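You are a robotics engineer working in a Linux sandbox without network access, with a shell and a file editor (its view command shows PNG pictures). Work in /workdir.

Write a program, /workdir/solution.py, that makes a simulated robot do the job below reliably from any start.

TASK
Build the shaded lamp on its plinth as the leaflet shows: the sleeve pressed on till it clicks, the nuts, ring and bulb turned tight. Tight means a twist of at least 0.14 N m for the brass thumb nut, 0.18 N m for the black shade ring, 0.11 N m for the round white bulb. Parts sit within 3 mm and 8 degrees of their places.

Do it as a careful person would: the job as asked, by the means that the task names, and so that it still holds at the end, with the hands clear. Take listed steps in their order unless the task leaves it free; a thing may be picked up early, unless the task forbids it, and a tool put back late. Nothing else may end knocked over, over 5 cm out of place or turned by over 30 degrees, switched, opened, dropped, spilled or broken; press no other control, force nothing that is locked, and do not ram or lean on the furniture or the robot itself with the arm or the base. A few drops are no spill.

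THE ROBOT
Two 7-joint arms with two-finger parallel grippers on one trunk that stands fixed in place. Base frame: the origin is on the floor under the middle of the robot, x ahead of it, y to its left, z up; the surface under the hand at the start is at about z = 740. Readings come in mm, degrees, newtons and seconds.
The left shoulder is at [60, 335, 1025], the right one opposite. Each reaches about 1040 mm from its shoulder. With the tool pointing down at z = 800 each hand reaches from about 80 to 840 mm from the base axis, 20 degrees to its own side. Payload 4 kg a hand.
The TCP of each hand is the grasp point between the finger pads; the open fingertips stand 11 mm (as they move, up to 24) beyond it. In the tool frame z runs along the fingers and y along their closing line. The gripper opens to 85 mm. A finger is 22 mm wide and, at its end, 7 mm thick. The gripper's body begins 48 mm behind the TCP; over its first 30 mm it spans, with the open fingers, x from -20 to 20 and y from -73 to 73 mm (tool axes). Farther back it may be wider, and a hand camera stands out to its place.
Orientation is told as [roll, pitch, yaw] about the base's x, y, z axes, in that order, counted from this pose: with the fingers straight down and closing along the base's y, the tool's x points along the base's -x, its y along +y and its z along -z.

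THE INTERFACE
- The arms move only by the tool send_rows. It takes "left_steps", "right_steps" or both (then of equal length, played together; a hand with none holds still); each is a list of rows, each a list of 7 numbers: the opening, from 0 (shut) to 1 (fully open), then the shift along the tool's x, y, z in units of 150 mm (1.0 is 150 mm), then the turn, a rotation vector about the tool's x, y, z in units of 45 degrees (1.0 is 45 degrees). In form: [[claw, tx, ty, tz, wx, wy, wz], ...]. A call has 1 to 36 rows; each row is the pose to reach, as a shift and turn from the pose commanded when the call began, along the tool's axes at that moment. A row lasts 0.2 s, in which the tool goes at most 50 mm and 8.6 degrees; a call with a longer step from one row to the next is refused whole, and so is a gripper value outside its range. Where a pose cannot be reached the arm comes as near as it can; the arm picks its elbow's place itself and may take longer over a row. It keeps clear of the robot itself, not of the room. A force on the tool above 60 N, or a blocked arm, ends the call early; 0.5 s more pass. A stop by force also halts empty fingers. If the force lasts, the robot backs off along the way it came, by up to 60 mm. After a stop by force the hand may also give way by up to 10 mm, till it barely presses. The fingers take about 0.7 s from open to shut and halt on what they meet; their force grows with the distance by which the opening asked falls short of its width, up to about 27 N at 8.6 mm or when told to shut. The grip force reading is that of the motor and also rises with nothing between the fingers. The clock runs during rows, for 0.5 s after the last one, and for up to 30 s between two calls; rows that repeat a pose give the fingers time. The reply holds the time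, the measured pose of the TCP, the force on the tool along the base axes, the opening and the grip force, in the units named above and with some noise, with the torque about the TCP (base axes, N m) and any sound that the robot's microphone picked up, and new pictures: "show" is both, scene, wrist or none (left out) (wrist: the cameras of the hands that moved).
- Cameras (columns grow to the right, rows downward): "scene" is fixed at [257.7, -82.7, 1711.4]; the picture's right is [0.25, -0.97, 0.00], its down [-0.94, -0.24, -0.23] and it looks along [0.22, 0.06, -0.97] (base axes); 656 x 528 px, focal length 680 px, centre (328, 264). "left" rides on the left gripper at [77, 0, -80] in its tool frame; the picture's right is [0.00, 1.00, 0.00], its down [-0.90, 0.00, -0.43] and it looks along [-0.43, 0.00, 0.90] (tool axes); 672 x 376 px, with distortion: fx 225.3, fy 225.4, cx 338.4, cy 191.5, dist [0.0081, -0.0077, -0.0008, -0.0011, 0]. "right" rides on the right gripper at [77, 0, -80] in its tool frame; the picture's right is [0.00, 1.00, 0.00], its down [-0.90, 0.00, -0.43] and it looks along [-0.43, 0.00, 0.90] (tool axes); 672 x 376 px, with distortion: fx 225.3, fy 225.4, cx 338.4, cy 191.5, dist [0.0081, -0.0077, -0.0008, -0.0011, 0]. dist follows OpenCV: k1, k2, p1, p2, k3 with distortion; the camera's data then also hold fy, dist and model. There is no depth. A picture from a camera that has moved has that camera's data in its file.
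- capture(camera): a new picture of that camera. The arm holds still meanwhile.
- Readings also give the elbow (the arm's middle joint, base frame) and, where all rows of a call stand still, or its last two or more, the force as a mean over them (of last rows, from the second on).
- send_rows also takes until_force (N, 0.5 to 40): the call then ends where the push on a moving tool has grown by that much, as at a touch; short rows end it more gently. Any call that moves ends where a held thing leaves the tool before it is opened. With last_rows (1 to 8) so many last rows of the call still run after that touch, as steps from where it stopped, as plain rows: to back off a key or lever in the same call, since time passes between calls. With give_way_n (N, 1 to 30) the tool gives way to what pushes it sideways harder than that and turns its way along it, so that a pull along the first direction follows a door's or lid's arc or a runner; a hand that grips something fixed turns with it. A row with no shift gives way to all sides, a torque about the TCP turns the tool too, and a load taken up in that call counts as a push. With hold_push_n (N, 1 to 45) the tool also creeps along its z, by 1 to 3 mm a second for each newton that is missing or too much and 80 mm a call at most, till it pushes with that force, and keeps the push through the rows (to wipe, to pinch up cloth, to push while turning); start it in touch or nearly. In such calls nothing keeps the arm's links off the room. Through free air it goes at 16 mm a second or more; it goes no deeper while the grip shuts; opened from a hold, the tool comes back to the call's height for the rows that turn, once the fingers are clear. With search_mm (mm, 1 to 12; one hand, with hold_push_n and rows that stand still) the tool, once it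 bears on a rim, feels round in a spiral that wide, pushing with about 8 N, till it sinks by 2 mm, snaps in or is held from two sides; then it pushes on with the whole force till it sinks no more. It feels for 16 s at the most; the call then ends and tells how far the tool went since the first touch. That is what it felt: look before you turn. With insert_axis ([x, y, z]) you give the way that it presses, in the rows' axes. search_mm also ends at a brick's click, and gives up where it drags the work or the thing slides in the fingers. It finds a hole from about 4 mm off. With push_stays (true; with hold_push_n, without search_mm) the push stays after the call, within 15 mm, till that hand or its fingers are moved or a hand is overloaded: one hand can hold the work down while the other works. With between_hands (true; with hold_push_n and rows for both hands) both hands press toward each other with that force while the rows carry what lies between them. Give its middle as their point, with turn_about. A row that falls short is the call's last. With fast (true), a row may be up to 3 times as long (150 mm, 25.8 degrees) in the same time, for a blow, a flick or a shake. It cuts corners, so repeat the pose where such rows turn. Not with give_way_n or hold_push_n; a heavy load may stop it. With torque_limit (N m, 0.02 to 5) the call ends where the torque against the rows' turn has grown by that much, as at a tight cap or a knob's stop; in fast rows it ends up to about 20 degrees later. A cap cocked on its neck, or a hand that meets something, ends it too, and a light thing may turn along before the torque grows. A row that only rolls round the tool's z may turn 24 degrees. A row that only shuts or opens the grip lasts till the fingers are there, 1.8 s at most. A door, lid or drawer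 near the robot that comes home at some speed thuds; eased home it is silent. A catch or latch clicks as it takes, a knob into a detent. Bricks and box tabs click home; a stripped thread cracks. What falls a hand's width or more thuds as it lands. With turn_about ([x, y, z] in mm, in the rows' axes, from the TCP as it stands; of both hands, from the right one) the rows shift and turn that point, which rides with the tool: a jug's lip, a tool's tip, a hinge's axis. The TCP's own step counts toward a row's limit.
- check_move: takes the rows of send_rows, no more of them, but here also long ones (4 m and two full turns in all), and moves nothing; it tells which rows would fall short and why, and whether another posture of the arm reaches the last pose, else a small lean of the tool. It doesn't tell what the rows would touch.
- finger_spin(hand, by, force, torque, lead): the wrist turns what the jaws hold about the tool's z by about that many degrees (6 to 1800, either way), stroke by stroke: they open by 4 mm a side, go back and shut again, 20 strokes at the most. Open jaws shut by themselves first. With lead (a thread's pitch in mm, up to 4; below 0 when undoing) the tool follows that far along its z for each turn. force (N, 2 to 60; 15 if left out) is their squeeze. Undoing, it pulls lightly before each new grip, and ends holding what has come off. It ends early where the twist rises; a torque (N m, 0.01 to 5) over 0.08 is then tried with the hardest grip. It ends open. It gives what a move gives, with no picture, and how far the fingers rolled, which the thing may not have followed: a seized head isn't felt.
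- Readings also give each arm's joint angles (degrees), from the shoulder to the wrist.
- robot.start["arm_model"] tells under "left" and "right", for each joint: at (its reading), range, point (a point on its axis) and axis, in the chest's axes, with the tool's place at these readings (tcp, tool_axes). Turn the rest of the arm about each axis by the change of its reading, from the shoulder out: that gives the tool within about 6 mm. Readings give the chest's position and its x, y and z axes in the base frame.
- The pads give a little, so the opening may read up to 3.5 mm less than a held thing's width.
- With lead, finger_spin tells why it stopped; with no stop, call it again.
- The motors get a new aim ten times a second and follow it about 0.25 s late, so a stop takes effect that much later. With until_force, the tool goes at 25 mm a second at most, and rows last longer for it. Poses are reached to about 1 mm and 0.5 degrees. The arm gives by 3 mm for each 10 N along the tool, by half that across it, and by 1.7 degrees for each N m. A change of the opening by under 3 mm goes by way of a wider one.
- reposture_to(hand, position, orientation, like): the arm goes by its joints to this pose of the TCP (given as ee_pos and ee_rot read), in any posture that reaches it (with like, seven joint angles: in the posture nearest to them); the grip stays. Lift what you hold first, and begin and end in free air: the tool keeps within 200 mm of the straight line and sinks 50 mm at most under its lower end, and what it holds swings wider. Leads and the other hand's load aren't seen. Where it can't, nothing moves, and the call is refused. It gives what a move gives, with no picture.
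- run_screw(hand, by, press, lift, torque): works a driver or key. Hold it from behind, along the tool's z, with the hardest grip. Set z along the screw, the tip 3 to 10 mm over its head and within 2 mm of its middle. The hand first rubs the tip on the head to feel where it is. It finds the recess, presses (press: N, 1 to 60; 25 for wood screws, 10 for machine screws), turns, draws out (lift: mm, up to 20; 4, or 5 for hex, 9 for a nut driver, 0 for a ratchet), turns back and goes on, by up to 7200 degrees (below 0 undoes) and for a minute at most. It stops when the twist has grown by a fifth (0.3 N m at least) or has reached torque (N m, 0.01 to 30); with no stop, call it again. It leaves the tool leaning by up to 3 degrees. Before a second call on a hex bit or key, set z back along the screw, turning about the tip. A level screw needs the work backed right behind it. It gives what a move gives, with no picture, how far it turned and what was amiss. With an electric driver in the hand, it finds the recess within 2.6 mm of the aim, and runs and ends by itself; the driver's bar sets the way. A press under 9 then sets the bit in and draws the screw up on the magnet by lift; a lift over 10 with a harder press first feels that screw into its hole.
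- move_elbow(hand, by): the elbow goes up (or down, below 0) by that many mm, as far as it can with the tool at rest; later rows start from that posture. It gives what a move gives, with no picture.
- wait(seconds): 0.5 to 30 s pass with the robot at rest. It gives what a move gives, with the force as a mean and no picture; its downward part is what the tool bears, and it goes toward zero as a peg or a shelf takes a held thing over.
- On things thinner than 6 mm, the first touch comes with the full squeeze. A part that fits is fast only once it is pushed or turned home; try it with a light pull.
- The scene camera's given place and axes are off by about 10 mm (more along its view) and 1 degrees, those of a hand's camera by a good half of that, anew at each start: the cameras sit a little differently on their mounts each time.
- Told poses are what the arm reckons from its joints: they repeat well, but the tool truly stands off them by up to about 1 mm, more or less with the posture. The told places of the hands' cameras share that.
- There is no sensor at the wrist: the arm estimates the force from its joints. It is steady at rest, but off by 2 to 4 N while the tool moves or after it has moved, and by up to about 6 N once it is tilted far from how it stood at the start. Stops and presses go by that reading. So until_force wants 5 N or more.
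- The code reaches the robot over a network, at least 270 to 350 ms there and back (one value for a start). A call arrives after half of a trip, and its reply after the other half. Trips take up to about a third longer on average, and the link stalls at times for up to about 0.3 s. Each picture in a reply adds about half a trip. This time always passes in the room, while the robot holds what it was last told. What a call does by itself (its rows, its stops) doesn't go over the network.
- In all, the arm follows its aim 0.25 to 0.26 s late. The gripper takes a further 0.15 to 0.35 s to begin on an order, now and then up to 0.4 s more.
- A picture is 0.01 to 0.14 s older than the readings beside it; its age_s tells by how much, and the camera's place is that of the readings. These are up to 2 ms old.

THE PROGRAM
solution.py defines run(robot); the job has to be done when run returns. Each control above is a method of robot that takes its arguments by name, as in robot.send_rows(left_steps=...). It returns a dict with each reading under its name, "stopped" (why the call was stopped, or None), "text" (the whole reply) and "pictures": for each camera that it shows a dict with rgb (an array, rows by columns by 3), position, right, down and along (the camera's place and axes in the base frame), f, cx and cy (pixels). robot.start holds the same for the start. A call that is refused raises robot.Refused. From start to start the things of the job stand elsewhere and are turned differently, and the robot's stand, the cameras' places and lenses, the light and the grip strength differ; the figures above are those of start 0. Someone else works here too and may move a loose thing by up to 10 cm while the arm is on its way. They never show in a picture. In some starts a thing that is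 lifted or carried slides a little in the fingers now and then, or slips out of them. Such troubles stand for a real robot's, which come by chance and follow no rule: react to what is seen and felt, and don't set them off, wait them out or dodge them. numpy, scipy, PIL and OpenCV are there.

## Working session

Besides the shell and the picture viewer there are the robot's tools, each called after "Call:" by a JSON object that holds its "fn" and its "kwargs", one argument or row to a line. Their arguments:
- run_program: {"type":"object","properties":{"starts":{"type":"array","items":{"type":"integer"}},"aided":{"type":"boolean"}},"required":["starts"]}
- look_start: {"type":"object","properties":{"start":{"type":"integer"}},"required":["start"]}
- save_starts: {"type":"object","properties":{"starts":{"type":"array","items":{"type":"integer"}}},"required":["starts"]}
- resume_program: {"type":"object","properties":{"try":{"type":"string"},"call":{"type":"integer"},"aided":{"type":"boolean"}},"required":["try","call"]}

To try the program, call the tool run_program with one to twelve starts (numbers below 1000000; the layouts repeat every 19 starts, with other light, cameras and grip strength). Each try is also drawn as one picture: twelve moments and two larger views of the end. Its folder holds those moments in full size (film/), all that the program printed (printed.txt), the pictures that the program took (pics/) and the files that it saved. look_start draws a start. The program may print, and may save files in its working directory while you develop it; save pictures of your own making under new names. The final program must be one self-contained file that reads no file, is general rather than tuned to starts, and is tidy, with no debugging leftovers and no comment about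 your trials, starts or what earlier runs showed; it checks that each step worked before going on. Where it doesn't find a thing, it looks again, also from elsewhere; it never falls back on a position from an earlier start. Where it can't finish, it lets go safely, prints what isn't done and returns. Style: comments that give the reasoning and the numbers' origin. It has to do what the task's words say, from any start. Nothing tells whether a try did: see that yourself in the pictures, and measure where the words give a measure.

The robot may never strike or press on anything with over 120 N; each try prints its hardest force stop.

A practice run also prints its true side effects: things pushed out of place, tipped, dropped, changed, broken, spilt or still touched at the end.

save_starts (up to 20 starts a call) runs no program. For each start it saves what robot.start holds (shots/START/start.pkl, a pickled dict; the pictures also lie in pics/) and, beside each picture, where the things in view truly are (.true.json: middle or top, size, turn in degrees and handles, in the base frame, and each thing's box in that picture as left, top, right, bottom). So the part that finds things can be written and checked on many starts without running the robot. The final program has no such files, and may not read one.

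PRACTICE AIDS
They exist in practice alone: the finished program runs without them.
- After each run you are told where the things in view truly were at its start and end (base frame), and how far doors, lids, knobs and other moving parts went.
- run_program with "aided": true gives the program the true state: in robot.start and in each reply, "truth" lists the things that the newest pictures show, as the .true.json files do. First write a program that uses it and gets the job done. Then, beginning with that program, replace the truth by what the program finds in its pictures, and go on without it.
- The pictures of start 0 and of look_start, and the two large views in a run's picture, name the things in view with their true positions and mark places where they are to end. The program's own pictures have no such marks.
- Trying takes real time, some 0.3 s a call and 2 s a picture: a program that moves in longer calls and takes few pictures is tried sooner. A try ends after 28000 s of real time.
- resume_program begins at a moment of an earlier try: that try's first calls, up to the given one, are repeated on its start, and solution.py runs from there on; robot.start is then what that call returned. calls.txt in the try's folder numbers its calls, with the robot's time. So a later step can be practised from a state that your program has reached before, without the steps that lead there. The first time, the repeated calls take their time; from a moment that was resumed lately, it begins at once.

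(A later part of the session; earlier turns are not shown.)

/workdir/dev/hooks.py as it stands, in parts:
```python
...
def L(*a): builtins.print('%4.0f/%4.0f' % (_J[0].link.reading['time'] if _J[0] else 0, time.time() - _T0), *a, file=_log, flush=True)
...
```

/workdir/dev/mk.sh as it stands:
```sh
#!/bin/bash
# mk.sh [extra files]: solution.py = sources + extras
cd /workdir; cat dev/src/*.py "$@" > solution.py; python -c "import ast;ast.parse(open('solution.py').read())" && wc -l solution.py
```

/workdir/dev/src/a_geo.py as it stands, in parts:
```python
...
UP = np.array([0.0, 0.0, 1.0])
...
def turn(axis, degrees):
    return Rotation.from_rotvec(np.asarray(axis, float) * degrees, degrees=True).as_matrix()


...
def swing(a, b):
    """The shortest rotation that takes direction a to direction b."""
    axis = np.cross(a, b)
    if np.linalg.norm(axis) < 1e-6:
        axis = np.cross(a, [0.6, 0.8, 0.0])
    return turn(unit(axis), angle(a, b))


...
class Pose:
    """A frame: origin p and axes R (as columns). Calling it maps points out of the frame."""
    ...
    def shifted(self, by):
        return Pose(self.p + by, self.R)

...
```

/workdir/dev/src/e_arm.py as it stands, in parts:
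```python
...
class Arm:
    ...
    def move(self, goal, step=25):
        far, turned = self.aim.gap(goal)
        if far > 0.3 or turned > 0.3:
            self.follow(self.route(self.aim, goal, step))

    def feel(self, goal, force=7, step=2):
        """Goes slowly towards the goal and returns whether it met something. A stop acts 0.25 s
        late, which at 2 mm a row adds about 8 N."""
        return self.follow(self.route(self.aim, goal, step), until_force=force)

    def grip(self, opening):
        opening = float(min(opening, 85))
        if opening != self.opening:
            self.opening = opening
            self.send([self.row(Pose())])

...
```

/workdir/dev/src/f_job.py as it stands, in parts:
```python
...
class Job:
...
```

```bash
cd /workdir && for d in runs/010_start90 runs/011_start33 runs/012_start33 runs/013_start33; do echo "=== $d"; ls $d | tr '\n' ' '; echo; done; for d in runs/011_start33 runs/012_start33 runs/013_start33; do echo "=== $d"; cut -c1-200 $d/log.txt | head -70; done
```

```text
=== runs/010_start90
calls.txt film film.png log.txt pics printed.txt solution.py 
=== runs/011_start33
calls.txt film film.png log.txt pics printed.txt solution.py 
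=== runs/012_start33
calls.txt film film.png log.txt pics printed.txt solution.py 
=== runs/013_start33
calls.txt film film.png log.txt pics printed.txt solution.py 
=== runs/011_start33
start [574.9, -41.6, 858.9] F [-0.3, 1.7, -2.4] T [-0.3, -0.1, 0.11] []
pre [574.3, -41.2, 846.4] F [-0.1, 1.9, 0.2] T [-0.25, -0.09, 0.17] []
0 [574.4, -41.3, 846.7] F [-0.5, 1.6, 0.3] T [-0.25, -0.15, 0.16] []
1 [574.2, -41.1, 845.5] F [-1.5, 0.9, 0.4] T [-0.1, -0.26, 0.11] []
2 [574.4, -41.1, 844.4] F [-1.6, 1.0, 0.6] T [-0.17, -0.29, 0.14] []
3 [574.4, -41.1, 844.4] F [-1.5, 1.1, 0.5] T [-0.19, -0.27, 0.14] []
4 [574.3, -41.0, 843.3] F [-2.1, 1.2, 0.0] T [-0.16, -0.37, 0.1] []
5 [573.9, -41.2, 842.1] F [-0.2, 1.0, -0.3] T [-0.13, -0.01, 0.14] []
6 [574.0, -41.2, 842.2] F [-0.5, 1.5, 0.0] T [-0.2, -0.02, 0.15] []
7 [574.5, -40.8, 841.0] F [0.4, 1.9, -1.1] T [-0.27, -0.01, 0.09] []
8 [575.0, -40.7, 840.6] F [-1.5, 2.6, -1.3] T [-0.3, -0.27, 0.1] []
9 [575.0, -40.6, 839.2] F [-1.7, 3.4, -2.5] T [-0.31, -0.36, 0.09] []
10 [575.0, -40.6, 839.2] F [-1.6, 3.4, -3.3] T [-0.32, -0.31, 0.1] []
11 [574.9, -40.7, 839.1] F [-0.1, 4.5, 0.4] T [-0.26, -0.21, 0.12] []
12 [574.9, -40.7, 839.1] F [0.1, 4.4, -0.1] T [-0.25, -0.13, 0.12] []
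13 [574.9, -40.6, 839.1] F [-1.2, 2.7, 2.3] T [-0.24, -0.2, 0.09] []
14 [574.9, -40.6, 839.1] F [-1.9, 2.8, 4.3] T [-0.32, -0.21, 0.13] []
15 [575.0, -40.6, 839.1] F [-1.8, 2.7, 4.7] T [-0.31, -0.2, 0.12] []
   truth ring [([575.0, -41.0, 821.0], 74.0, 0)]
   truth sleeve [([575.0, -41.0, 808.0], 77.0, 0)]
0 [575.0, -40.7, 839.1] F [-1.3, 2.6, 3.4] T [-0.25, -0.22, 0.15] []
1 [575.0, -40.7, 839.1] F [-1.3, 2.7, 1.8] T [-0.25, -0.36, 0.13] []
2 [575.0, -40.6, 839.2] F [-1.7, 2.7, -3.0] T [-0.28, -0.39, 0.09] []
3 [574.5, -41.4, 841.3] F [-1.7, 2.3, -2.2] T [-0.37, -0.19, 0.09] []
4 [574.5, -41.7, 843.5] F [-1.3, 2.2, -1.2] T [-0.39, -0.08, 0.07] []
5 [574.6, -41.5, 844.3] F [-0.6, 2.5, -1.8] T [-0.46, 0.06, 0.07] []
6 [574.6, -41.5, 846.4] F [-1.4, 2.2, -0.6] T [-0.34, -0.19, 0.06] []
7 [574.5, -41.6, 847.3] F [-1.0, 1.1, -1.1] T [-0.19, -0.14, 0.08] []
8 [574.5, -41.5, 849.0] F [-1.3, 1.1, 0.1] T [-0.16, -0.09, -0.08] []
9 [575.0, -40.5, 850.8] F [-1.6, 1.2, -0.7] T [-0.27, -0.27, -0.01] []
10 [574.8, -40.8, 851.9] F [-1.3, 1.2, -0.9] T [-0.27, -0.2, 0.0] []
11 [574.8, -40.6, 853.8] F [-1.8, 2.1, -1.6] T [-0.35, -0.24, -0.08] []
   truth ring [([575.0, -41.0, 835.0], 75.0, 0)]
   truth sleeve [([575.0, -41.0, 808.0], 77.0, 0)]
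=== runs/012_start33
start [574.9, -41.6, 858.9] F [-0.3, 1.7, -2.4] T [-0.3, -0.1, 0.11] []
pre [574.7, -40.9, 841.0] F [-2.0, 0.4, -0.4] T [0.06, -0.41, 0.14] []
0 [574.4, -41.0, 839.3] F [-1.8, 0.4, -1.5] T [-0.01, -0.3, 0.17] ['heard: pop']
1 [574.6, -40.8, 839.3] F [-2.3, -0.2, -1.0] T [0.07, -0.36, 0.15] []
2 [574.6, -40.9, 839.2] F [-2.4, -0.9, 1.9] T [0.09, -0.31, 0.15] []
3 [574.6, -40.8, 839.2] F [-2.2, -0.4, 2.3] T [0.05, -0.33, 0.13] []
4 [574.6, -40.8, 839.2] F [-2.9, -0.8, 4.1] T [0.05, -0.34, 0.15] []
5 [574.7, -40.8, 839.2] F [-3.1, -0.6, 5.7] T [-0.05, -0.28, 0.16] []
6 [574.7, -40.8, 839.1] F [-3.7, -0.5, 7.5] T [-0.1, -0.28, 0.15] []
7 [574.7, -40.7, 839.1] F [-4.1, -0.7, 9.0] T [-0.14, -0.24, 0.16] []
8 [574.8, -40.6, 839.1] F [-4.0, -0.4, 8.9] T [-0.15, -0.28, 0.16] []
9 [574.8, -40.6, 839.1] F [-3.3, 0.8, 9.4] T [-0.2, -0.26, 0.15] []
10 [574.9, -40.6, 839.1] F [-3.5, 0.8, 10.6] T [-0.22, -0.21, 0.16] []
11 [574.9, -40.6, 839.1] F [-3.7, 0.1, 12.0] T [-0.24, -0.18, 0.16] []
12 [575.2, -40.3, 839.1] F [-3.7, -0.1, 13.5] T [-0.28, -0.13, 0.15] []
13 [575.2, -40.3, 839.1] F [-3.9, 0.2, 13.6] T [-0.3, -0.2, 0.16] []
14 [575.3, -40.2, 839.1] F [-4.2, 0.0, 15.8] T [-0.32, -0.16, 0.16] []
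15 [575.4, -40.2, 839.1] F [-4.7, -0.5, 17.4] T [-0.33, -0.14, 0.17] []
   truth ring [([576.0, -41.0, 820.0], 74.0, 0)]
   truth sleeve [([576.0, -41.0, 808.0], 77.0, 0)]
0 [575.5, -40.1, 839.1] F [-4.2, -0.4, 15.9] T [-0.29, -0.17, 0.2] []
1 [575.6, -40.1, 839.1] F [-3.8, 0.5, 12.7] T [-0.29, -0.23, 0.17] []
2 [575.7, -40.0, 839.1] F [-3.5, 0.9, 11.2] T [-0.34, -0.28, 0.16] []
3 [575.7, -40.0, 839.1] F [-2.9, 1.7, 8.0] T [-0.34, -0.33, 0.16] []
4 [575.7, -40.0, 839.1] F [-2.4, 2.3, 6.1] T [-0.34, -0.3, 0.17] []
5 [575.7, -40.0, 839.1] F [-1.2, 2.9, 3.3] T [-0.33, -0.28, 0.18] []
6 [575.4, -40.4, 839.1] F [-0.8, 4.0, 2.0] T [-0.37, -0.37, 0.22] []
7 [574.9, -40.8, 839.4] F [-0.9, 2.4, -1.6] T [-0.21, -0.17, 0.17] []
8 [574.9, -40.7, 841.4] F [-0.2, 2.9, -2.5] T [-0.12, -0.15, 0.06] []
9 [574.7, -41.3, 842.7] F [-0.7, 2.6, -1.9] T [-0.42, -0.18, 0.05] []
10 [574.8, -41.2, 844.2] F [-1.6, 0.8, -2.7] T [-0.19, -0.25, 0.04] []
11 [574.7, -41.1, 845.9] F [-2.2, 1.9, -2.8] T [-0.35, -0.26, -0.01] []
12 [574.6, -41.2, 847.3] F [-2.0, 1.4, -2.6] T [-0.14, -0.31, 0.04] []
13 [574.7, -41.1, 848.9] F [-0.9, 1.1, -1.8] T [-0.12, -0.19, -0.01] []
14 [574.6, -41.2, 850.4] F [-1.0, 2.0, -1.7] T [-0.24, -0.05, 0.04] []
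15 [574.6, -40.7, 851.8] F [-2.1, 2.2, -1.3] T [-0.24, -0.2, 0.04] []
   truth ring [([575.0, -42.0, 833.0], 74.0, 0)]
   truth sleeve [([575.0, -42.0, 820.0], 77.0, 0)]
dn [574.3, -41.0, 843.6] F [-1.9, 1.8, -0.8] T [-0.27, -0.3, 0.18] []
fast [575.2, -40.2, 839.0] F [-2.9, 2.7, -0.3] T [-0.34, -0.43, 0.11] ['heard: snap']
   truth ring [([575.0, -41.0, 821.0], 74.0, 0)]
   truth sleeve [([575.0, -41.0, 808.0], 77.0, 0)]
0 [574.9, -40.2, 839.1] F [0.0, 5.3, -2.7] T [-0.29, -0.24, 0.14] []
1 [574.2, -41.5, 842.1] F [-0.5, 3.0, -0.7] T [-0.26, -0.2, 0.1] []
2 [574.1, -41.2, 843.5] F [-1.9, 1.9, -1.6] T [-0.22, -0.32, 0.03] []
3 [574.1, -41.6, 844.7] F [-2.7, 1.3, -2.4] T [-0.13, -0.35, 0.08] []
4 [574.3, -41.3, 846.9] F [-2.4, 1.4, -1.1] T [-0.15, -0.3, -0.01] []
5 [574.4, -41.2, 847.8] F [-2.8, 0.8, -0.4] T [-0.1, -0.35, -0.04] []
6 [574.2, -41.3, 850.0] F [-1.2, 0.7, -0.7] T [-0.11, -0.17, -0.02] []
7 [574.1, -41.2, 850.8] F [-1.1, 1.1, -0.6] T [-0.12, -0.17, -0.08] []
8 [574.2, -41.2, 853.0] F [-1.5, 0.7, -1.2] T [-0.14, -0.28, -0.09] []
9 [574.1, -41.2, 853.8] F [-0.4, 1.0, -1.2] T [-0.21, -0.15, -0.12] []
10 [574.1, -41.4, 855.8] F [0.0, 1.5, -1.3] T [-0.32, -0.04, 0.01] []
11 [574.2, -41.4, 857.4] F [0.8, -0.2, -1.6] T [0.0, 0.04, -0.02] []
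   truth ring [([574.0, -42.0, 839.0], 74.0, 0)]
   truth sleeve [([575.0, -41.0, 808.0], 77.0, 0)]
   truth enamel [([575.0, -42.0, 816.0], -91.0, 0)]
=== runs/013_start33
start [574.9, -41.6, 858.9] [0.0, -0.4, -20.4] F [-0.3, 1.7, -2.4] T [-0.3, -0.1, 0.11] w 55.4 34.8 []
pre [574.4, -41.2, 843.5] [0.0, -0.3, -20.4] F [-1.3, 1.9, 0.0] T [-0.3, -0.29, 0.18] w 55.4 34.8 []
drop [574.3, -41.2, 843.5] [0.0, -0.3, -20.4] F [-1.6, 1.3, 0.1] T [-0.21, -0.35, 0.17] w 63.7 0.0 []
   truth ring [([575.0, -41.0, 821.0], 76.0, 0)]
   truth sleeve [([575.0, -41.0, 808.0], 77.0, 0)]
at [575.7, -40.0, 839.1] [-0.1, 0.0, 10.2] F [-1.2, 1.2, 0.1] T [-0.27, -0.25, 0.13] w 63.7 0.0 []
light [575.8, -40.4, 839.2] [-0.2, 0.0, 10.2] F [-1.0, 1.1, 0.1] T [-0.51, -0.34, 0.08] w 55.4 6.1 []
turn [575.4, -40.7, 835.9] [0.2, -0.1, 69.7] F [0.3, 2.2, -0.4] T [-0.48, 0.03, 0.15] w 55.4 5.2 []
   truth ring [([575.0, -41.0, 818.0], 138.0, 0)]
   truth sleeve [([575.0, -41.0, 808.0], 77.0, 0)]
grip [575.1, -40.8, 836.3] [0.1, -0.4, -119.9] F [-1.0, 2.0, 0.2] T [-0.36, -0.14, 0.08] w 54.5 35.1 []
up [575.1, -40.8, 836.3] [0.0, -0.4, -119.9] F [-0.6, 2.0, -2.4] T [-0.27, -0.18, 0.11] w 54.5 34.5 []
up [575.1, -40.9, 836.6] [0.1, -0.5, -119.9] F [-0.4, 1.5, -3.7] T [-0.27, -0.12, 0.17] w 54.5 34.9 []
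up [575.4, -41.1, 838.2] [0.1, -0.4, -119.9] F [-1.5, 2.1, -4.8] T [-0.37, -0.14, 0.0] w 54.5 35.2 []
up [575.3, -41.0, 839.6] [0.1, -0.4, -119.9] F [-2.2, 1.7, -5.0] T [-0.38, -0.29, -0.01] w 54.5 35.1 []
up [575.2, -40.9, 840.7] [0.1, -0.4, -119.9] F [-1.6, 1.1, -5.7] T [-0.25, -0.21, 0.04] w 54.5 34.5 []
up [575.3, -41.0, 841.4] [0.1, -0.4, -119.9] F [-2.0, 2.5, -6.0] T [-0.44, -0.23, 0.03] w 54.5 34.3 []
up [575.2, -41.0, 843.1] [0.1, -0.4, -119.9] F [-0.8, 2.1, -5.2] T [-0.38, -0.01, 0.09] w 54.5 34.8 []
up [575.5, -41.0, 844.4] [0.1, -0.4, -119.9] F [-0.5, 2.2, -5.6] T [-0.39, -0.18, 0.08] w 54.5 34.5 []
up [575.1, -40.9, 845.5] [0.1, -0.4, -119.9] F [-0.6, 2.2, -5.4] T [-0.27, -0.08, 0.0] w 54.5 35.0 []
up [575.1, -40.9, 845.8] [0.1, -0.4, -119.9] F [-0.5, 1.7, -5.6] T [-0.21, -0.07, 0.0] w 54.5 34.5 []
up [575.2, -41.1, 847.9] [0.1, -0.4, -119.9] F [-1.2, 2.2, -5.5] T [-0.41, -0.27, -0.03] w 54.5 34.5 []
up [575.2, -41.3, 849.3] [0.1, -0.4, -119.9] F [-1.0, 0.8, -5.8] T [-0.24, -0.17, 0.0] w 54.5 34.5 []
up [575.4, -41.0, 850.4] [0.1, -0.4, -119.9] F [-1.7, 1.5, -5.2] T [-0.32, -0.23, 0.01] w 54.5 34.7 []
up [575.1, -40.8, 851.4] [0.1, -0.4, -119.9] F [-2.1, 0.9, -5.8] T [-0.13, -0.33, 0.03] w 54.5 34.5 []
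up [575.3, -40.7, 853.1] [0.1, -0.4, -119.9] F [-1.5, 1.1, -5.0] T [-0.17, -0.28, -0.01] w 54.5 34.5 []
up [575.3, -40.8, 853.6] [0.1, -0.4, -119.9] F [-1.3, 1.5, -4.8] T [-0.25, -0.16, 0.05] w 54.5 35.1 []
regrip [575.7, -40.3, 836.9] [-0.2, 0.0, -120.0] F [-3.2, 2.6, -1.1] T [-0.34, -0.45, 0.01] w 54.5 34.5 ['heard: pop']
side x [575.8, -40.5, 836.9] [-0.2, 0.0, -120.0] F [-3.5, 2.4, -1.9] T [-0.35, -0.49, 0.04] w 54.5 34.5 []
side x [577.1, -40.5, 836.9] [-0.1, -0.1, -120.0] F [-2.5, 1.0, -0.5] T [-0.38, -0.29, 0.02] w 54.5 35.0 []
side x [577.8, -40.1, 837.2] [-0.3, -0.1, -120.0] F [-4.0, -0.2, -0.8] T [-0.19, -0.2, 0.02] w 54.5 34.8 []
side x [578.7, -40.1, 837.5] [-0.4, -0.2, -119.9] F [-6.1, -0.4, 0.7] T [-0.17, -0.18, 0.01] w 54.5 34.2 []
side x [579.1, -39.9, 837.7] [-0.5, -0.2, -119.9] F [-7.9, -0.8, 1.2] T [-0.18, -0.15, 0.08] w 54.5 34.5 []
side x [579.8, -39.5, 838.1] [-0.6, -0.2, -119.8] F [-8.4, -0.4, 1.7] T [-0.15, -0.04, 0.05] w 54.5 34.0 []
side x [580.2, -39.2, 838.2] [-0.7, -0.3, -119.8] F [-9.2, -0.6, 2.7] T [-0.15, -0.12, 0.03] w 54.5 34.4 []
side x [580.8, -39.0, 838.5] [-0.8, -0.3, -119.7] F [-9.3, -0.7, 2.9] T [-0.11, 0.08, 0.0] w 54.5 33.7 []
side x [581.3, -38.9, 838.7] [-0.9, -0.3, -119.7] F [-10.3, -0.3, 4.8] T [-0.09, 0.12, -0.05] w 54.5 33.5 []
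side x [582.1, -38.3, 838.8] [-1.0, -0.4, -119.7] F [-11.0, 0.3, 4.2] T [-0.21, -0.05, -0.04] w 54.5 34.1 []
side x [582.5, -38.2, 838.9] [-1.1, -0.4, -119.7] F [-11.9, 0.4, 4.2] T [-0.25, 0.11, -0.05] w 54.5 33.6 []
side x [583.8, -37.1, 839.3] [-1.2, -0.4, -119.7] F [-10.6, 1.3, 4.5] T [-0.25, 0.32, 0.0] w 54.5 34.3 []
side x [584.3, -36.7, 839.8] [-1.3, -0.3, -119.6] F [-10.5, 0.2, 4.9] T [0.06, 0.42, 0.0] w 54.5 34.2 []
side x [585.5, -36.3, 839.6] [-1.5, -0.4, -119.6] F [-11.8, 0.5, 6.3] T [0.03, 0.46, 0.01] w 54.5 34.0 []
regrip [575.5, -40.2, 837.0] [0.4, 0.1, -119.6] F [1.9, -0.8, -1.3] T [-0.09, -0.02, 0.07] w 54.1 34.8 []
tilt [575.7, -40.6, 837.0] [-0.2, 0.8, -119.6] F [0.9, -0.3, 0.0] T [-0.24, -0.03, 0.06] w 54.1 34.6 []
tilt [576.0, -41.0, 836.9] [-0.7, 1.4, -119.6] F [-0.3, 0.1, -0.5] T [-0.3, -0.22, 0.13] w 54.1 34.3 []
tilt [576.1, -41.3, 836.9] [-1.0, 2.2, -119.7] F [0.0, -1.2, -0.6] T [-0.34, -0.15, 0.03] w 54.1 34.1 []
tilt [576.2, -42.0, 836.9] [-1.5, 3.3, -119.5] F [0.3, -3.1, -1.0] T [-0.23, -0.18, 0.09] w 54.1 34.2 []
tilt [576.4, -42.4, 837.0] [-2.0, 3.9, -119.7] F [0.6, -4.1, -0.3] T [-0.38, -0.04, 0.08] w 54.1 34.4 []
tilt [575.9, -43.4, 837.3] [-2.3, 4.8, -119.5] F [0.3, -4.1, 2.6] T [-0.4, -0.23, 0.06] w 54.1 34.3 []
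tilt [576.3, -43.8, 837.4] [-3.0, 5.4, -119.8] F [-1.1, -5.7, 2.8] T [-0.49, -0.13, 0.07] w 54.1 34.5 []
tilt [576.4, -44.0, 837.6] [-3.5, 6.3, -120.0] F [1.0, -4.7, 2.3] T [-0.6, 0.09, 0.1] w 54.1 34.8 []
regrip [575.5, -40.8, 835.5] [-0.1, 0.1, -119.7] F [-1.2, 0.0, -1.0] T [-0.05, -0.08, 0.13] w 54.1 34.7 []
   truth ring [([576.0, -39.0, 820.0], 135.0, 1)]
   truth sleeve [([576.0, -39.0, 809.0], 75.0, 1)]
```

```bash
cd /workdir
cat > dev/x_exp.py <<'E'

# ---- experiment helpers
def exp_begin(robot, side):
    job = Job(robot); _JF[0] = 7; arm = job.arms[side == 'right']; job.link.clicked = True; arm.opening = round(arm.width); return job, job.link, arm
def spin(arm, **k):
    L('spin', k); r = arm.link('finger_spin', hand=arm.side, **k); arm.aim = arm.pose; arm.opening = min(arm.width, 85); return r
def upright(arm, p): arm.move(Pose(p, swing(arm.aim.axis, -UP) @ arm.aim.R))
def j7(arm): return arm.out * arm.link.reading[arm.side + '_joint angles'][6]
def peek(arm, *keys):
    r = arm.link('capture', camera=arm.side)
    T = [(t['name'].split()[-1], t['centre'], t['yaw'], t['tilt']) for t in r['truth'] if any(k in t['name'] for k in keys or ('shade ring', 'sleeve', 'plinth'))]
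    L('   truth', T); return {t[0]: t for t in T}
def resnap(arm):
    for k in range(4):
        if arm.link.clicked: return
        L('RESNAP'); arm.grip(arm.width + 8); arm.aim = p = arm.pose; arm.grip(0); arm.move(p.shifted(12 * UP), 3); arm.feel(p.shifted(-1 * UP), 10, 2)
        if not arm.link.clicked: arm.feel(p.shifted(-7 * UP), 18, 1)
        arm.grip(arm.width + 8); arm.move(p); L('clicked', arm.link.clicked)
def safe(f, *a, **k):
    try: return f(*a, **k)
    except Trouble as t: L('   (trouble)', str(t)[:60])
def roll(arm, degrees, feed=0.0, rate=23.5, **o):
    count = math.ceil(abs(degrees) / rate + 1e-6)
    return safe(arm.send, [[arm.opening / 85, 0, 0, float(feed * k / 150), 0, 0, float(degrees * k / 45)] for k in np.arange(1, count + 1) / count], **o)
E
cat > w/e2.py <<'E'
def _run(robot):
    job, link, arm = exp_begin(robot, 'left'); c = np.array([575.5, -40, 839.5])
    upright(arm, c)
    arm.roll(-j7(arm) - 90); upright(arm, c)
    arm.grip(53); roll(arm, 200, 1.5); arm.grip(63); peek(arm); resnap(arm)
    c[2] -= 1.5
    def test(name, steps):
        L('TEST', name); arm.grip(63); upright(arm, c); arm.grip(0); p = arm.aim
        for k, s in enumerate(steps):
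            if not link.clicked: break
            safe(arm.move, s(p), 5); L('        T', link.reading['left_torque'])
        L('RESULT', name, 'held' if link.clicked else f'POP at step {k}')
        was = link.clicked
        arm.move(p, 1)
        if was and not link.clicked: L('RESULT popped on the way back')
        resnap(arm)
    test('push', [lambda p, d=d: p.shifted([0, 0, -d]) for d in (2, 4, 6, 8)])
    test('+x', [lambda p, d=d: p.shifted([d, 0, 0]) for d in (1, 2, 3, 4, 5)])
    test('-y', [lambda p, d=d: p.shifted([0, -d, 0]) for d in (1, 2, 3, 4, 5)])
    test('tilt x', [lambda p, d=d: Pose(p.p, turn([1, 0, 0], d) @ p.R) for d in (1, 2, 3, 4)])
    test('tilt y', [lambda p, d=d: Pose(p.p, turn([0, 1, 0], d) @ p.R) for d in (1, 2, 3, 4)])
    test('pull fast', [lambda p: p.shifted([0, 0, 4.9])])
    arm.grip(63); peek(arm)
E
dev/mk.sh dev/hooks.py dev/x_exp.py w/e2.py
```

```text
1542 solution.py
```

Call:
{"fn": "resume_program", "kwargs": {
  "try": "018_start114",
  "call": 328,
  "aided": true
}}

```text
start 114: the program ran to its end; ended at 711 s after 39 calls; force stops 0; side effects: lamp ring is still touched; picture: runs/020_start114/film.png
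truly, at the start (base frame, mm): porcelain lamp holder middle [600.0, 183.0, 759.0], turned -74.0 degrees; contact insert middle [500.0, 200.0, 761.0], turned -132.0 degrees; enamel lamp shade middle [581.0, -222.0, 763.0], turned -104.0 degrees; brass thumb nut middle [374.0, 177.0, 746.0], turned 19.0 degrees; brass thumb nut middle [477.0, -153.0, 758.0], turned -45.0 degrees; black holder sleeve middle [431.0, 95.0, 772.0], turned -157.0 degrees; black shade ring middle [440.0, -29.0, 758.0], turned 110.0 degrees; round white bulb middle [462.0, -290.0, 791.0], turned -141.0 degrees; orange pin keeper middle [535.0, -363.0, 758.0], turned -90.0 degrees; flat mains blade middle [545.0, -421.0, 766.0], turned -90.0 degrees; green circuit board middle [465.0, -425.0, 766.0], turned -90.0 degrees; lamp plinth middle [575.0, -40.0, 769.0], turned -90.0 degrees; shaded lamp work board middle [525.0, -40.0, 757.0], turned -90.0 degrees; flat mains blade middle [545.0, -459.0, 766.0], turned -90.0 degrees; shaded lamp leaflet middle [781.0, -57.0, 873.0], turned -87.0 degrees; night light back shell middle [541.0, -555.0, 783.0], turned -90.0 degrees
truly, at the end (base frame, mm): porcelain lamp holder middle [576.0, -40.0, 781.0], turned -90.0 degrees; contact insert middle [576.0, -40.0, 789.0], turned -130.0 degrees; enamel lamp shade middle [576.0, -41.0, 816.0], turned -29.0 degrees; black holder sleeve middle [576.0, -40.0, 808.0], turned -141.0 degrees; black shade ring middle [576.0, -40.0, 819.0], turned -72.0 degrees; round white bulb middle [462.0, -290.0, 791.0], turned -141.0 degrees; lamp plinth middle [576.0, -40.0, 769.0], turned -89.0 degrees; shaded lamp work board middle [525.0, -40.0, 757.0], turned -90.0 degrees; shaded lamp leaflet middle [781.0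, -57.0, 873.0], turned -87.0 degrees; green circuit board middle [465.0, -425.0, 766.0], turned -90.0 degrees; flat mains blade middle [545.0, -421.0, 766.0], turned -90.0 degrees; flat mains blade middle [545.0, -459.0, 766.0], turned -90.0 degrees; orange pin keeper middle [535.0, -363.0, 758.0], turned -90.0 degrees; black panda ear middle [424.0, -605.0, 763.0], turned -90.0 degrees; night light back shell middle [541.0, -555.0, 783.0], turned -90.0 degrees; night light work board middle [500.0, -555.0, 759.0], turned -90.0 degrees
^^^^^^^^^^^^^^^^^^^^^^
  File "solution.py", line 1535, in test
    resnap(arm)
    ~~~~~~^^^^^
  File "solution.py", line 1512, in resnap
    if not arm.link.clicked: arm.feel(p.shifted(-7 * UP), 18, 1)
                             ~~~~~~~~^^^^^^^^^^^^^^^^^^^^^^^^^^^
  File "solution.py", line 855, in feel
    return self.follow(self.route(self.aim, goal, step), until_force=force)
           ~~~~~~~~~~~^^^^^^^^^^^^^^^^^^^^^^^^^^^^^^^^^^^^^^^^^^^^^^^^^^^^^
  File "solution.py", line 843, in follow
    raise Trouble(f'the {self.side} arm fell short')
<run_path>.Trouble: the left arm fell short
```

```bash
cd /workdir && cat runs/020_start114/log.txt | grep -v ' off \|pic left' | cut -c1-200
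```

```text
 651/   2    1 L 2  [575.4, -39.1, 839.2] [0.1, -0.3, 150.2] F [0.7, 0.1, -0.7] Tz 0.17 w 63.6 0.0 j []  
 654/   4    2 L 5  [575.8, -39.2, 839.5] [-0.2, 0.0, -98.5] F [-0.1, -0.1, -0.5] Tz -0.07 w 63.6 0.0 j []  
 655/   6    3 L 1  [576.0, -39.4, 839.8] [-0.2, 0.0, -98.7] F [0.1, -0.1, -0.3] Tz -0.08 w 54.0 0.7 j []  
 659/  16    4 L 9  [575.6, -39.9, 838.4] [0.1, 0.1, 61.5] F [0.1, -0.1, -0.3] Tz -0.1 w 54.5 4.5 j []  
 660/  18    5 L 1  [575.6, -40.0, 838.5] [0.0, 0.1, 61.5] F [0.7, 1.0, -0.3] Tz -0.08 w 63.1 0.0 j []  
 660/  20    truth [('sleeve', [576.0, -39.0, 808.0], -141.0, 0), ('ring', [576.0, -39.0, 819.0], -72.0, 0), ('plinth', [576.0, -39.0, 769.0], -90.0, 0)]
 660/  20 TEST push
 663/  23    7 L 1  [575.5, -40.0, 838.5] [0.1, 0.1, 61.5] F [0.8, 0.9, -0.3] Tz -0.15 w 54.5 26.7 j []  
 664/  26    8 L 1  [575.5, -40.0, 838.5] [0.0, 0.1, 61.5] F [0.1, 1.6, 2.6] Tz -0.16 w 54.5 26.2 j []  
 664/  26         T [-0.03, 0.43, -0.16]
 665/  28    9 L 1  [575.5, -40.0, 838.5] [0.0, 0.1, 61.5] F [-0.6, 2.3, 5.6] Tz -0.14 w 54.5 26.6 j []  
 665/  28         T [-0.02, 0.45, -0.14]
 666/  31    10 L 1  [575.6, -40.1, 838.5] [0.0, 0.1, 61.6] F [-1.5, 2.9, 8.6] Tz -0.18 w 54.5 27.2 j []  
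 666/  31         T [0.02, 0.47, -0.18]
 667/  33    11 L 1  [575.6, -40.1, 838.4] [0.0, 0.1, 61.6] F [-2.4, 3.4, 11.4] Tz -0.15 w 54.5 26.4 j []  
 667/  33    (trouble) the left arm fell short
 667/  33         T [0.06, 0.43, -0.15]
 667/  33 RESULT push held
 669/  38    12 L 8  [575.6, -40.1, 838.5] [0.1, 0.1, 61.6] F [0.5, 0.7, 0.0] Tz -0.07 w 54.5 26.9 j []  
 669/  38 TEST +x
 671/  41    13 L 1  [575.6, -40.1, 838.5] [0.1, 0.1, 61.6] F [0.6, 0.5, -0.1] Tz -0.05 w 63.6 0.1 j []  
 673/  44    14 L 1  [575.6, -40.1, 838.7] [0.1, 0.1, 61.6] F [0.3, 0.6, -0.3] Tz -0.07 w 54.5 26.5 j []  
 674/  46    15 L 1  [575.7, -40.1, 838.7] [0.1, 0.1, 61.5] F [-1.8, 1.1, 0.1] Tz -0.09 w 54.5 26.1 j []  
 674/  46         T [0.02, 0.28, -0.09]
 675/  49    16 L 1  [575.8, -40.2, 838.7] [0.2, 0.1, 61.5] F [-3.8, 2.2, 1.0] Tz -0.06 w 54.5 26.8 j []  
 675/  49         T [-0.02, 0.32, -0.06]
 676/  51    17 L 1  [576.0, -40.2, 838.8] [0.3, 0.2, 61.4] F [-4.8, 1.4, 0.9] Tz -0.06 w 54.5 27.3 j []  
 676/  51         T [-0.07, 0.34, -0.06]
 677/  53    18 L 1  [576.0, -40.3, 838.8] [0.3, 0.2, 61.4] F [-4.7, 1.3, 0.8] Tz -0.08 w 54.5 27.0 j []  
 677/  53         T [-0.07, 0.33, -0.08]
 678/  56    19 L 1  [577.6, -40.2, 839.6] [0.5, 0.3, 61.3] F [-5.4, 1.0, 1.4] Tz 0.12 w 54.5 26.9 j []  ['heard: pop']
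 678/  56         T [0.09, 0.44, 0.12]
 678/  56 RESULT +x POP at step 4
 680/  60    20 L 5  [576.2, -39.8, 839.3] [0.0, 0.1, 61.6] F [0.8, 0.4, 2.0] Tz 0.17 w 54.5 26.4 j []  
 680/  60 RESNAP
 682/  62    21 L 1  [575.5, -39.6, 838.6] [0.0, 0.1, 61.6] F [0.1, 1.5, -0.4] Tz 0.14 w 62.4 0.1 j []  
 683/  66    22 L 1  [575.5, -39.7, 838.7] [0.0, 0.1, 61.6] F [-0.1, 1.5, -0.2] Tz 0.09 w 54.5 26.9 j []  
 685/  70    23 L 4  [575.4, -39.8, 850.8] [0.0, 0.1, 61.6] F [1.2, 0.3, -1.6] Tz 0.04 w 54.5 26.9 j []  
 687/  74    24 L 7 f10 [576.0, -39.8, 838.8] [0.0, 0.1, 61.6] F [0.3, 0.3, 0.4] Tz 0.13 w 54.5 26.0 j []  
 690/  79    25 L 7 f18 [576.0, -40.1, 837.7] [0.0, 0.0, 61.6] F [-1.9, 1.3, 9.7] Tz 0.13 w 54.5 26.3 j []  ['heard: snap']
 692/  83    26 L 1  [576.0, -40.1, 837.6] [0.0, 0.1, 61.6] F [0.2, -0.1, -0.3] Tz 0.19 w 62.4 0.2 j []  
 693/  84    27 L 1  [575.7, -40.1, 838.7] [0.0, 0.1, 61.6] F [0.3, 0.0, -0.7] Tz 0.1 w 62.4 0.0 j []  
 693/  84 clicked True
 693/  84 TEST -y
 694/  84    28 L 1  [575.8, -40.1, 838.6] [0.0, 0.1, 61.6] F [0.6, 0.2, -0.7] Tz 0.07 w 62.4 0.1 j []  
 695/  85    29 L 1  [576.0, -40.0, 837.5] [0.0, 0.1, 61.6] F [0.8, 0.6, -0.5] Tz 0.2 w 62.4 0.1 j []  
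 697/  88    30 L 1  [576.0, -40.1, 837.6] [0.0, 0.1, 61.6] F [0.6, 1.0, -0.6] Tz 0.16 w 54.5 26.9 j []  
 698/  90    31 L 1  [576.0, -40.1, 837.6] [0.0, 0.0, 61.6] F [-0.1, 3.3, -0.1] Tz 0.18 w 54.5 26.7 j []  
 698/  90         T [-0.26, 0.11, 0.18]
 699/  93    32 L 1  [575.9, -41.1, 837.8] [0.0, 0.0, 61.7] F [-0.7, 4.2, 0.3] Tz 0.22 w 54.5 26.5 j []  
 699/  93         T [-0.1, 0.04, 0.22]
 700/  95    33 L 1  [576.0, -42.7, 837.5] [0.0, -0.1, 61.6] F [-0.1, 2.5, -0.4] Tz 0.04 w 54.5 26.3 j []  ['heard: pop']
 700/  95         T [-0.12, 0.07, 0.04]
 700/  95 RESULT -y POP at step 3
 701/  98    34 L 3  [575.7, -40.5, 837.7] [0.0, 0.1, 61.6] F [0.0, 0.4, -0.5] Tz 0.03 w 54.5 26.8 j []  
 701/  98 RESNAP
 703/ 101    35 L 1  [575.7, -40.5, 837.7] [0.0, 0.1, 61.6] F [0.6, 0.4, -0.1] Tz 0.02 w 62.4 0.0 j []  
 705/ 104    36 L 1  [575.7, -40.5, 837.8] [0.0, 0.1, 61.6] F [0.3, 0.2, 0.0] Tz 0.06 w 54.5 26.5 j []  
 706/ 108    37 L 4  [575.2, -40.8, 849.4] [0.0, 0.1, 61.6] F [-0.1, 1.1, -1.2] Tz -0.06 w 54.5 26.3 j []  
 709/ 112    38 L 7 f10 [575.6, -40.5, 838.9] [-0.1, 0.1, 61.6] F [-0.5, 0.9, 3.3] Tz -0.07 w 54.5 26.6 j []  
 711/ 117    39 L 7 f18 [575.9, -40.7, 837.8] [-0.1, 0.1, 61.6] F [-1.2, 0.8, 9.5] Tz -0.05 w 54.5 26.8 j []  ['heard: snap']
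 711/ 117 Traceback (most recent call last):
  File "solution.py", line 1493, in run
    try: _run(robot)
         ~~~~^^^^^^^
  File "solution.py", line 1538, in _run
    test('-y', [lambda p, d=d: p.shifted([0, -d, 0]) for d in (1, 2, 3, 4, 5)])
    ~~~~^^^^^^^^^^^^^^^^^^^^^^^^^^^^^^^^^^^^^^^^^^^^^^^^^^^^^^^^^^^^^^^^^^^^^^^
  File "solution.py", line 1535, in test
    resnap(arm)
    ~~~~~~^^^^^
  File "solution.py", line 1512, in resnap
    if not arm.link.clicked: arm.feel(p.shifted(-7 * UP), 18, 1)
                             ~~~~~~~~^^^^^^^^^^^^^^^^^^^^^^^^^^^
  File "solution.py", line 855, in feel
    return self.follow(self.route(self.aim, goal, step), until_force=force)
           ~~~~~~~~~~~^^^^^^^^^^^^^^^^^^^^^^^^^^^^^^^^^^^^^^^^^^^^^^^^^^^^^
  File "solution.py", line 843, in follow
    raise Trouble(f'the {self.side} arm fell short')
<run_path>.Trouble: the left arm fell short

 711/ 117 aim error median [0.2  0.37 0.59]
```

```bash
cd /workdir
cat >> dev/x_exp.py <<'E'
_follow = Arm.follow
def follow(self, poses, **o): return safe(_follow, self, poses, **o)
Arm.follow = follow
E
cat > w/e2.py <<'E'
def _run(robot):
    job, link, arm = exp_begin(robot, 'left'); c = np.array([575.5, -40, 839.5])
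    upright(arm, c)
    arm.roll(-j7(arm) - 90); upright(arm, c)
    arm.grip(53); roll(arm, 200, 1.5); arm.grip(63); peek(arm); resnap(arm)
    c[2] -= 1.5
    def test(name, steps, pre=0):
        L('TEST', name); arm.grip(63); upright(arm, c); arm.grip(0); p0 = arm.aim; p = p0.shifted(-pre * UP); arm.move(p, 2)
        for k, s in enumerate(steps):
            if not link.clicked: break
            safe(arm.move, s(p), 5)
        L('RESULT', name, 'held' if link.clicked else f'POP at step {k}')
        was = link.clicked
        arm.move(p, 1); arm.move(p0, 2)
        if was and not link.clicked: L('RESULT popped on the way back')
        resnap(arm)
    test('+x pre', [lambda p, d=d: p.shifted([d, 0, 0]) for d in range(1, 10)], 8)
    test('-y pre', [lambda p, d=d: p.shifted([0, -d, 0]) for d in range(1, 10)], 8)
    test('-x pre16', [lambda p, d=d: p.shifted([-d, 0, 0]) for d in range(2, 14, 2)], 15)
    test('tilt x', [lambda p, d=d: Pose(p.p, turn([1, 0, 0], d) @ p.R) for d in (1, 2, 3, 4)])
    test('tilt y', [lambda p, d=d: Pose(p.p, turn([0, 1, 0], d) @ p.R) for d in (1, 2, 3, 4)])
    test('pull fast', [lambda p: p.shifted([0, 0, 4.9])])
    arm.grip(63); peek(arm)
E
dev/mk.sh dev/hooks.py dev/x_exp.py w/e2.py
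```

```text
1545 solution.py
```

Call:
{"fn": "resume_program", "kwargs": {
  "try": "018_start114",
  "call": 328,
  "aided": true
}}

```text
start 114: the program ran to its end; ended at 777 s after 80 calls; force stops 0; side effects: none; picture: runs/021_start114/film.png
truly, at the start (base frame, mm): porcelain lamp holder middle [600.0, 183.0, 759.0], turned -74.0 degrees; contact insert middle [500.0, 200.0, 761.0], turned -132.0 degrees; enamel lamp shade middle [581.0, -222.0, 763.0], turned -104.0 degrees; brass thumb nut middle [374.0, 177.0, 746.0], turned 19.0 degrees; brass thumb nut middle [477.0, -153.0, 758.0], turned -45.0 degrees; black holder sleeve middle [431.0, 95.0, 772.0], turned -157.0 degrees; black shade ring middle [440.0, -29.0, 758.0], turned 110.0 degrees; round white bulb middle [462.0, -290.0, 791.0], turned -141.0 degrees; orange pin keeper middle [535.0, -363.0, 758.0], turned -90.0 degrees; flat mains blade middle [545.0, -421.0, 766.0], turned -90.0 degrees; green circuit board middle [465.0, -425.0, 766.0], turned -90.0 degrees; lamp plinth middle [575.0, -40.0, 769.0], turned -90.0 degrees; shaded lamp work board middle [525.0, -40.0, 757.0], turned -90.0 degrees; flat mains blade middle [545.0, -459.0, 766.0], turned -90.0 degrees; shaded lamp leaflet middle [781.0, -57.0, 873.0], turned -87.0 degrees; night light back shell middle [541.0, -555.0, 783.0], turned -90.0 degrees
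truly, at the end (base frame, mm): porcelain lamp holder middle [576.0, -40.0, 781.0], turned -90.0 degrees; contact insert middle [575.0, -41.0, 789.0], turned -130.0 degrees; enamel lamp shade middle [575.0, -41.0, 816.0], turned -31.0 degrees; black holder sleeve middle [576.0, -40.0, 808.0], turned -143.0 degrees; black shade ring middle [576.0, -40.0, 819.0], turned -74.0 degrees; round white bulb middle [462.0, -290.0, 791.0], turned -141.0 degrees; lamp plinth middle [576.0, -40.0, 769.0], turned -90.0 degrees; shaded lamp work board middle [525.0, -40.0, 757.0], turned -90.0 degrees; shaded lamp leaflet middle [781.0, -57.0, 873.0], turned -87.0 degrees; green circuit board middle [465.0, -425.0, 766.0], turned -90.0 degrees; flat mains blade middle [545.0, -421.0, 766.0], turned -90.0 degrees; flat mains blade middle [545.0, -459.0, 766.0], turned -90.0 degrees; orange pin keeper middle [535.0, -363.0, 758.0], turned -90.0 degrees; black panda ear middle [424.0, -605.0, 763.0], turned -90.0 degrees; night light back shell middle [541.0, -555.0, 783.0], turned -90.0 degrees; night light work board middle [500.0, -555.0, 759.0], turned -90.0 degrees
```

```bash
cd /workdir && cat runs/021_start114/log.txt | grep -v ' off \|pic left' | sed 's/ j \[\]//' | cut -c1-150 | awk '/TEST/{p=1} /RESNAP/{p=0} p||/clicked|truth|RESULT/'
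```

```text
 661/  19    truth [('sleeve', [575.0, -39.0, 808.0], -142.0, 0), ('ring', [575.0, -39.0, 819.0], -72.0, 0), ('plinth', [575.0, -39.0, 769.0], -90.0, 
 661/  19 TEST +x pre
 664/  22    8 L 1  [575.6, -39.6, 838.1] [0.1, 0.2, 61.2] F [0.0, 1.2, -0.5] Tz -0.03 w 54.5 27.0  
 665/  25    9 L 4  [575.7, -39.6, 838.0] [0.0, 0.2, 61.2] F [-2.6, 3.6, 11.3] Tz -0.04 w 54.5 26.6  
 665/  25    (trouble) the left arm fell short
 666/  27    10 L 1  [575.8, -39.7, 838.0] [0.1, 0.2, 61.2] F [-4.5, 4.6, 11.9] Tz -0.02 w 54.5 26.4  
 666/  27    (trouble) the left arm fell short
 667/  29    11 L 1  [576.9, -40.4, 838.1] [0.1, 0.2, 61.1] F [-3.5, 3.0, 11.7] Tz 0.04 w 54.5 27.3  ['heard: pop']
 667/  29    (trouble) the left arm fell short
 667/  29 RESULT +x pre POP at step 2
 669/  32    12 L 2  [576.8, -40.5, 838.1] [0.0, 0.2, 61.2] F [-0.4, 2.5, 10.8] Tz -0.02 w 54.5 26.8  
 669/  32    (trouble) the left arm fell short
 670/  37    13 L 4  [575.6, -40.1, 838.0] [0.1, 0.2, 61.2] F [1.3, 0.1, 0.0] Tz 0.13 w 54.5 27.0  
 683/  58 clicked True
 683/  58 TEST -y pre
 684/  60    21 L 1  [575.8, -40.1, 838.5] [0.1, 0.2, 61.2] F [-0.1, 1.1, -0.2] Tz 0.22 w 62.4 0.0  
 686/  63    22 L 1  [575.8, -40.1, 838.7] [0.1, 0.2, 61.2] F [0.2, 1.0, -0.3] Tz 0.2 w 54.5 26.2  
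 688/  66    23 L 4  [575.8, -40.2, 838.6] [0.0, 0.2, 61.2] F [-2.6, 3.4, 11.3] Tz 0.13 w 54.5 26.4  
 688/  66    (trouble) the left arm fell short
 689/  68    24 L 1  [575.8, -40.2, 838.6] [0.1, 0.2, 61.2] F [-3.1, 4.8, 11.9] Tz 0.13 w 54.5 26.3  
 689/  68    (trouble) the left arm fell short
 690/  71    25 L 1  [576.3, -41.1, 838.3] [0.0, 0.1, 61.2] F [-1.9, 4.1, 11.7] Tz 0.1 w 54.5 27.1  ['heard: pop']
 690/  71    (trouble) the left arm fell short
 690/  71 RESULT -y pre POP at step 2
 692/  74    26 L 3  [576.3, -41.0, 838.3] [-0.1, 0.2, 61.2] F [0.0, 0.3, 10.4] Tz 0.05 w 54.5 26.0  
 692/  74    (trouble) the left arm fell short
 693/  78    27 L 4  [575.2, -40.1, 838.3] [0.1, 0.2, 61.2] F [0.7, -0.1, 0.0] Tz 0.02 w 54.5 26.5  
 705/  99 clicked True
 705/  99 TEST -x pre16
 706/ 100    35 L 1  [575.8, -40.3, 838.6] [0.1, 0.2, 61.2] F [0.0, -0.5, 0.2] Tz 0.07 w 62.4 0.0  
 707/ 101    36 L 1  [576.1, -39.3, 837.6] [0.0, 0.2, 61.2] F [-0.2, -0.2, 0.4] Tz -0.02 w 62.4 0.0  
 709/ 104    37 L 1  [576.1, -39.5, 837.7] [0.0, 0.2, 61.2] F [-0.4, 0.1, 0.4] Tz -0.11 w 54.5 26.9  
 712/ 108    38 L 8  [576.2, -39.6, 837.6] [-0.2, 0.2, 61.2] F [-5.7, 5.0, 21.8] Tz -0.03 w 54.5 26.8  
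 712/ 108    (trouble) the left arm fell short
 712/ 111    39 L 1  [576.1, -39.7, 837.5] [-0.4, 0.2, 61.3] F [-2.0, 3.8, 21.0] Tz 0.03 w 54.5 26.5  
 712/ 111    (trouble) the left arm fell short
 714/ 113    40 L 1  [576.0, -39.7, 837.4] [-0.7, 0.2, 61.4] F [1.8, 2.0, 19.9] Tz 0.12 w 54.5 26.5  
 714/ 113    (trouble) the left arm fell short
 714/ 115    41 L 1  [575.7, -39.7, 837.2] [-0.9, 0.1, 61.5] F [5.3, 0.6, 17.3] Tz 0.13 w 54.5 26.8  ['heard: pop']
 714/ 115    (trouble) the left arm fell short
 714/ 115 RESULT -x pre16 POP at step 3
 717/ 120    42 L 6  [575.9, -39.9, 837.2] [-0.4, 0.2, 61.3] F [-5.7, 5.9, 20.1] Tz 0.16 w 54.5 26.4  
 717/ 120    (trouble) the left arm fell short
 719/ 126    43 L 8  [575.4, -39.9, 837.5] [0.1, 0.2, 61.2] F [-0.2, 1.2, 0.1] Tz 0.02 w 54.5 26.7  
 731/ 145 clicked True
 731/ 145 TEST tilt x
 732/ 146    51 L 1  [576.1, -39.8, 837.9] [0.1, 0.2, 61.2] F [0.4, 1.0, -0.4] Tz 0.03 w 62.4 0.1  
 734/ 149    52 L 1  [576.1, -39.8, 838.1] [0.1, 0.2, 61.2] F [0.5, 1.1, -0.8] Tz -0.01 w 54.0 26.6  
 735/ 151    53 L 1  [576.1, -39.8, 838.3] [0.6, -0.7, 61.2] F [0.0, 1.8, 0.0] Tz 0.09 w 54.0 27.2  ['heard: pop']
 735/ 151 RESULT tilt x POP at step 1
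 736/ 153    54 L 1  [575.4, -40.3, 838.1] [0.1, 0.1, 61.1] F [0.9, 0.3, -0.8] Tz 0.16 w 54.0 26.6  
 749/ 173 clicked True
 749/ 173 TEST tilt y
 750/ 174    62 L 1  [576.1, -40.2, 838.1] [0.1, 0.1, 61.1] F [0.4, 0.8, -0.5] Tz 0.19 w 62.4 0.1  
 752/ 177    63 L 1  [576.1, -40.2, 838.2] [0.1, 0.1, 61.1] F [0.5, 0.8, -0.3] Tz 0.14 w 54.0 26.9  
 753/ 179    64 L 1  [576.0, -40.1, 838.2] [0.3, 0.2, 61.1] F [2.3, 0.8, -0.9] Tz 0.11 w 54.0 26.6  
 754/ 182    65 L 1  [575.7, -39.9, 839.1] [1.4, 0.8, 61.2] F [2.8, 0.7, 0.3] Tz 0.19 w 54.0 26.8  ['heard: pop']
 754/ 182 RESULT tilt y POP at step 2
 756/ 184    66 L 1  [575.0, -40.4, 839.3] [0.0, 0.0, 61.1] F [2.1, 1.0, 1.2] Tz 0.12 w 54.0 26.8  
 768/ 205 clicked True
 768/ 205 TEST pull fast
 769/ 206    74 L 1  [575.8, -39.8, 838.5] [0.1, 0.1, 61.1] F [-0.1, 0.4, -1.7] Tz 0.07 w 62.4 0.1  
 770/ 207    75 L 1  [575.8, -39.8, 838.4] [0.1, 0.1, 61.1] F [0.1, 0.3, -1.7] Tz 0.1 w 62.4 0.0  
 772/ 210    76 L 1  [575.9, -40.2, 838.4] [0.1, 0.1, 61.1] F [0.5, 0.4, -0.2] Tz 0.06 w 54.0 26.6  
 773/ 212    77 L 1  [576.3, -39.8, 840.1] [0.2, 0.1, 61.1] F [-0.3, 0.9, -5.4] Tz 0.14 w 54.0 27.2  
 773/ 212 RESULT pull fast held
 775/ 216    78 L 5  [576.0, -40.3, 838.5] [0.1, 0.1, 61.2] F [-1.6, 1.4, -1.7] Tz -0.03 w 54.0 26.6  
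 776/ 218    79 L 1  [576.1, -40.3, 838.7] [0.1, 0.1, 61.2] F [-0.4, 0.7, -0.1] Tz 0.07 w 63.1 0.0  
 776/ 219    truth [('sleeve', [576.0, -40.0, 808.0], -143.0, 0), ('ring', [576.0, -40.0, 819.0], -74.0, 0), ('plinth', [576.0, -40.0, 769.0], -90.0, 
 776/ 219 aim error median [0.5 0.2 0.5]
```

```bash
cd /workdir
cat > w/e3.py <<'E'
def _run(robot):
    job, link, arm = exp_begin(robot, 'left'); _JF[0] = 0; c = np.array([575.7, -40, 839.5])
    upright(arm, c)
    def stroke(deg, opening, z, feed, rate=23.5, start=None, **o):
        arm.grip(62); arm.roll(-j7(arm) + (start if start is not None else -deg * 0.4)); upright(arm, [*c[:2], z]); arm.grip(opening)
        L('STROKE', deg, opening); r = roll(arm, deg, feed, rate, **o); L('RESULT', 'held' if link.clicked else 'POP', r)
    z = 839.5
    for k in range(4):
        deg = 265; f = 2.6 * deg / 360
        stroke(deg, 53, z, f); z -= f; peek(arm); resnap(arm)
    stroke(100, 53, z, 0); peek(arm); resnap(arm)
    for opening in (52, 51, 50):
        stroke(3, opening, z, 0, start=0)
        for k in range(5):
            roll(arm, 3); peek(arm, 'shade ring', 'plinth')
            if not link.clicked: break
        resnap(arm)
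    arm.grip(63); peek(arm)
E
dev/mk.sh dev/hooks.py dev/x_exp.py w/e3.py
```

```text
1540 solution.py
```

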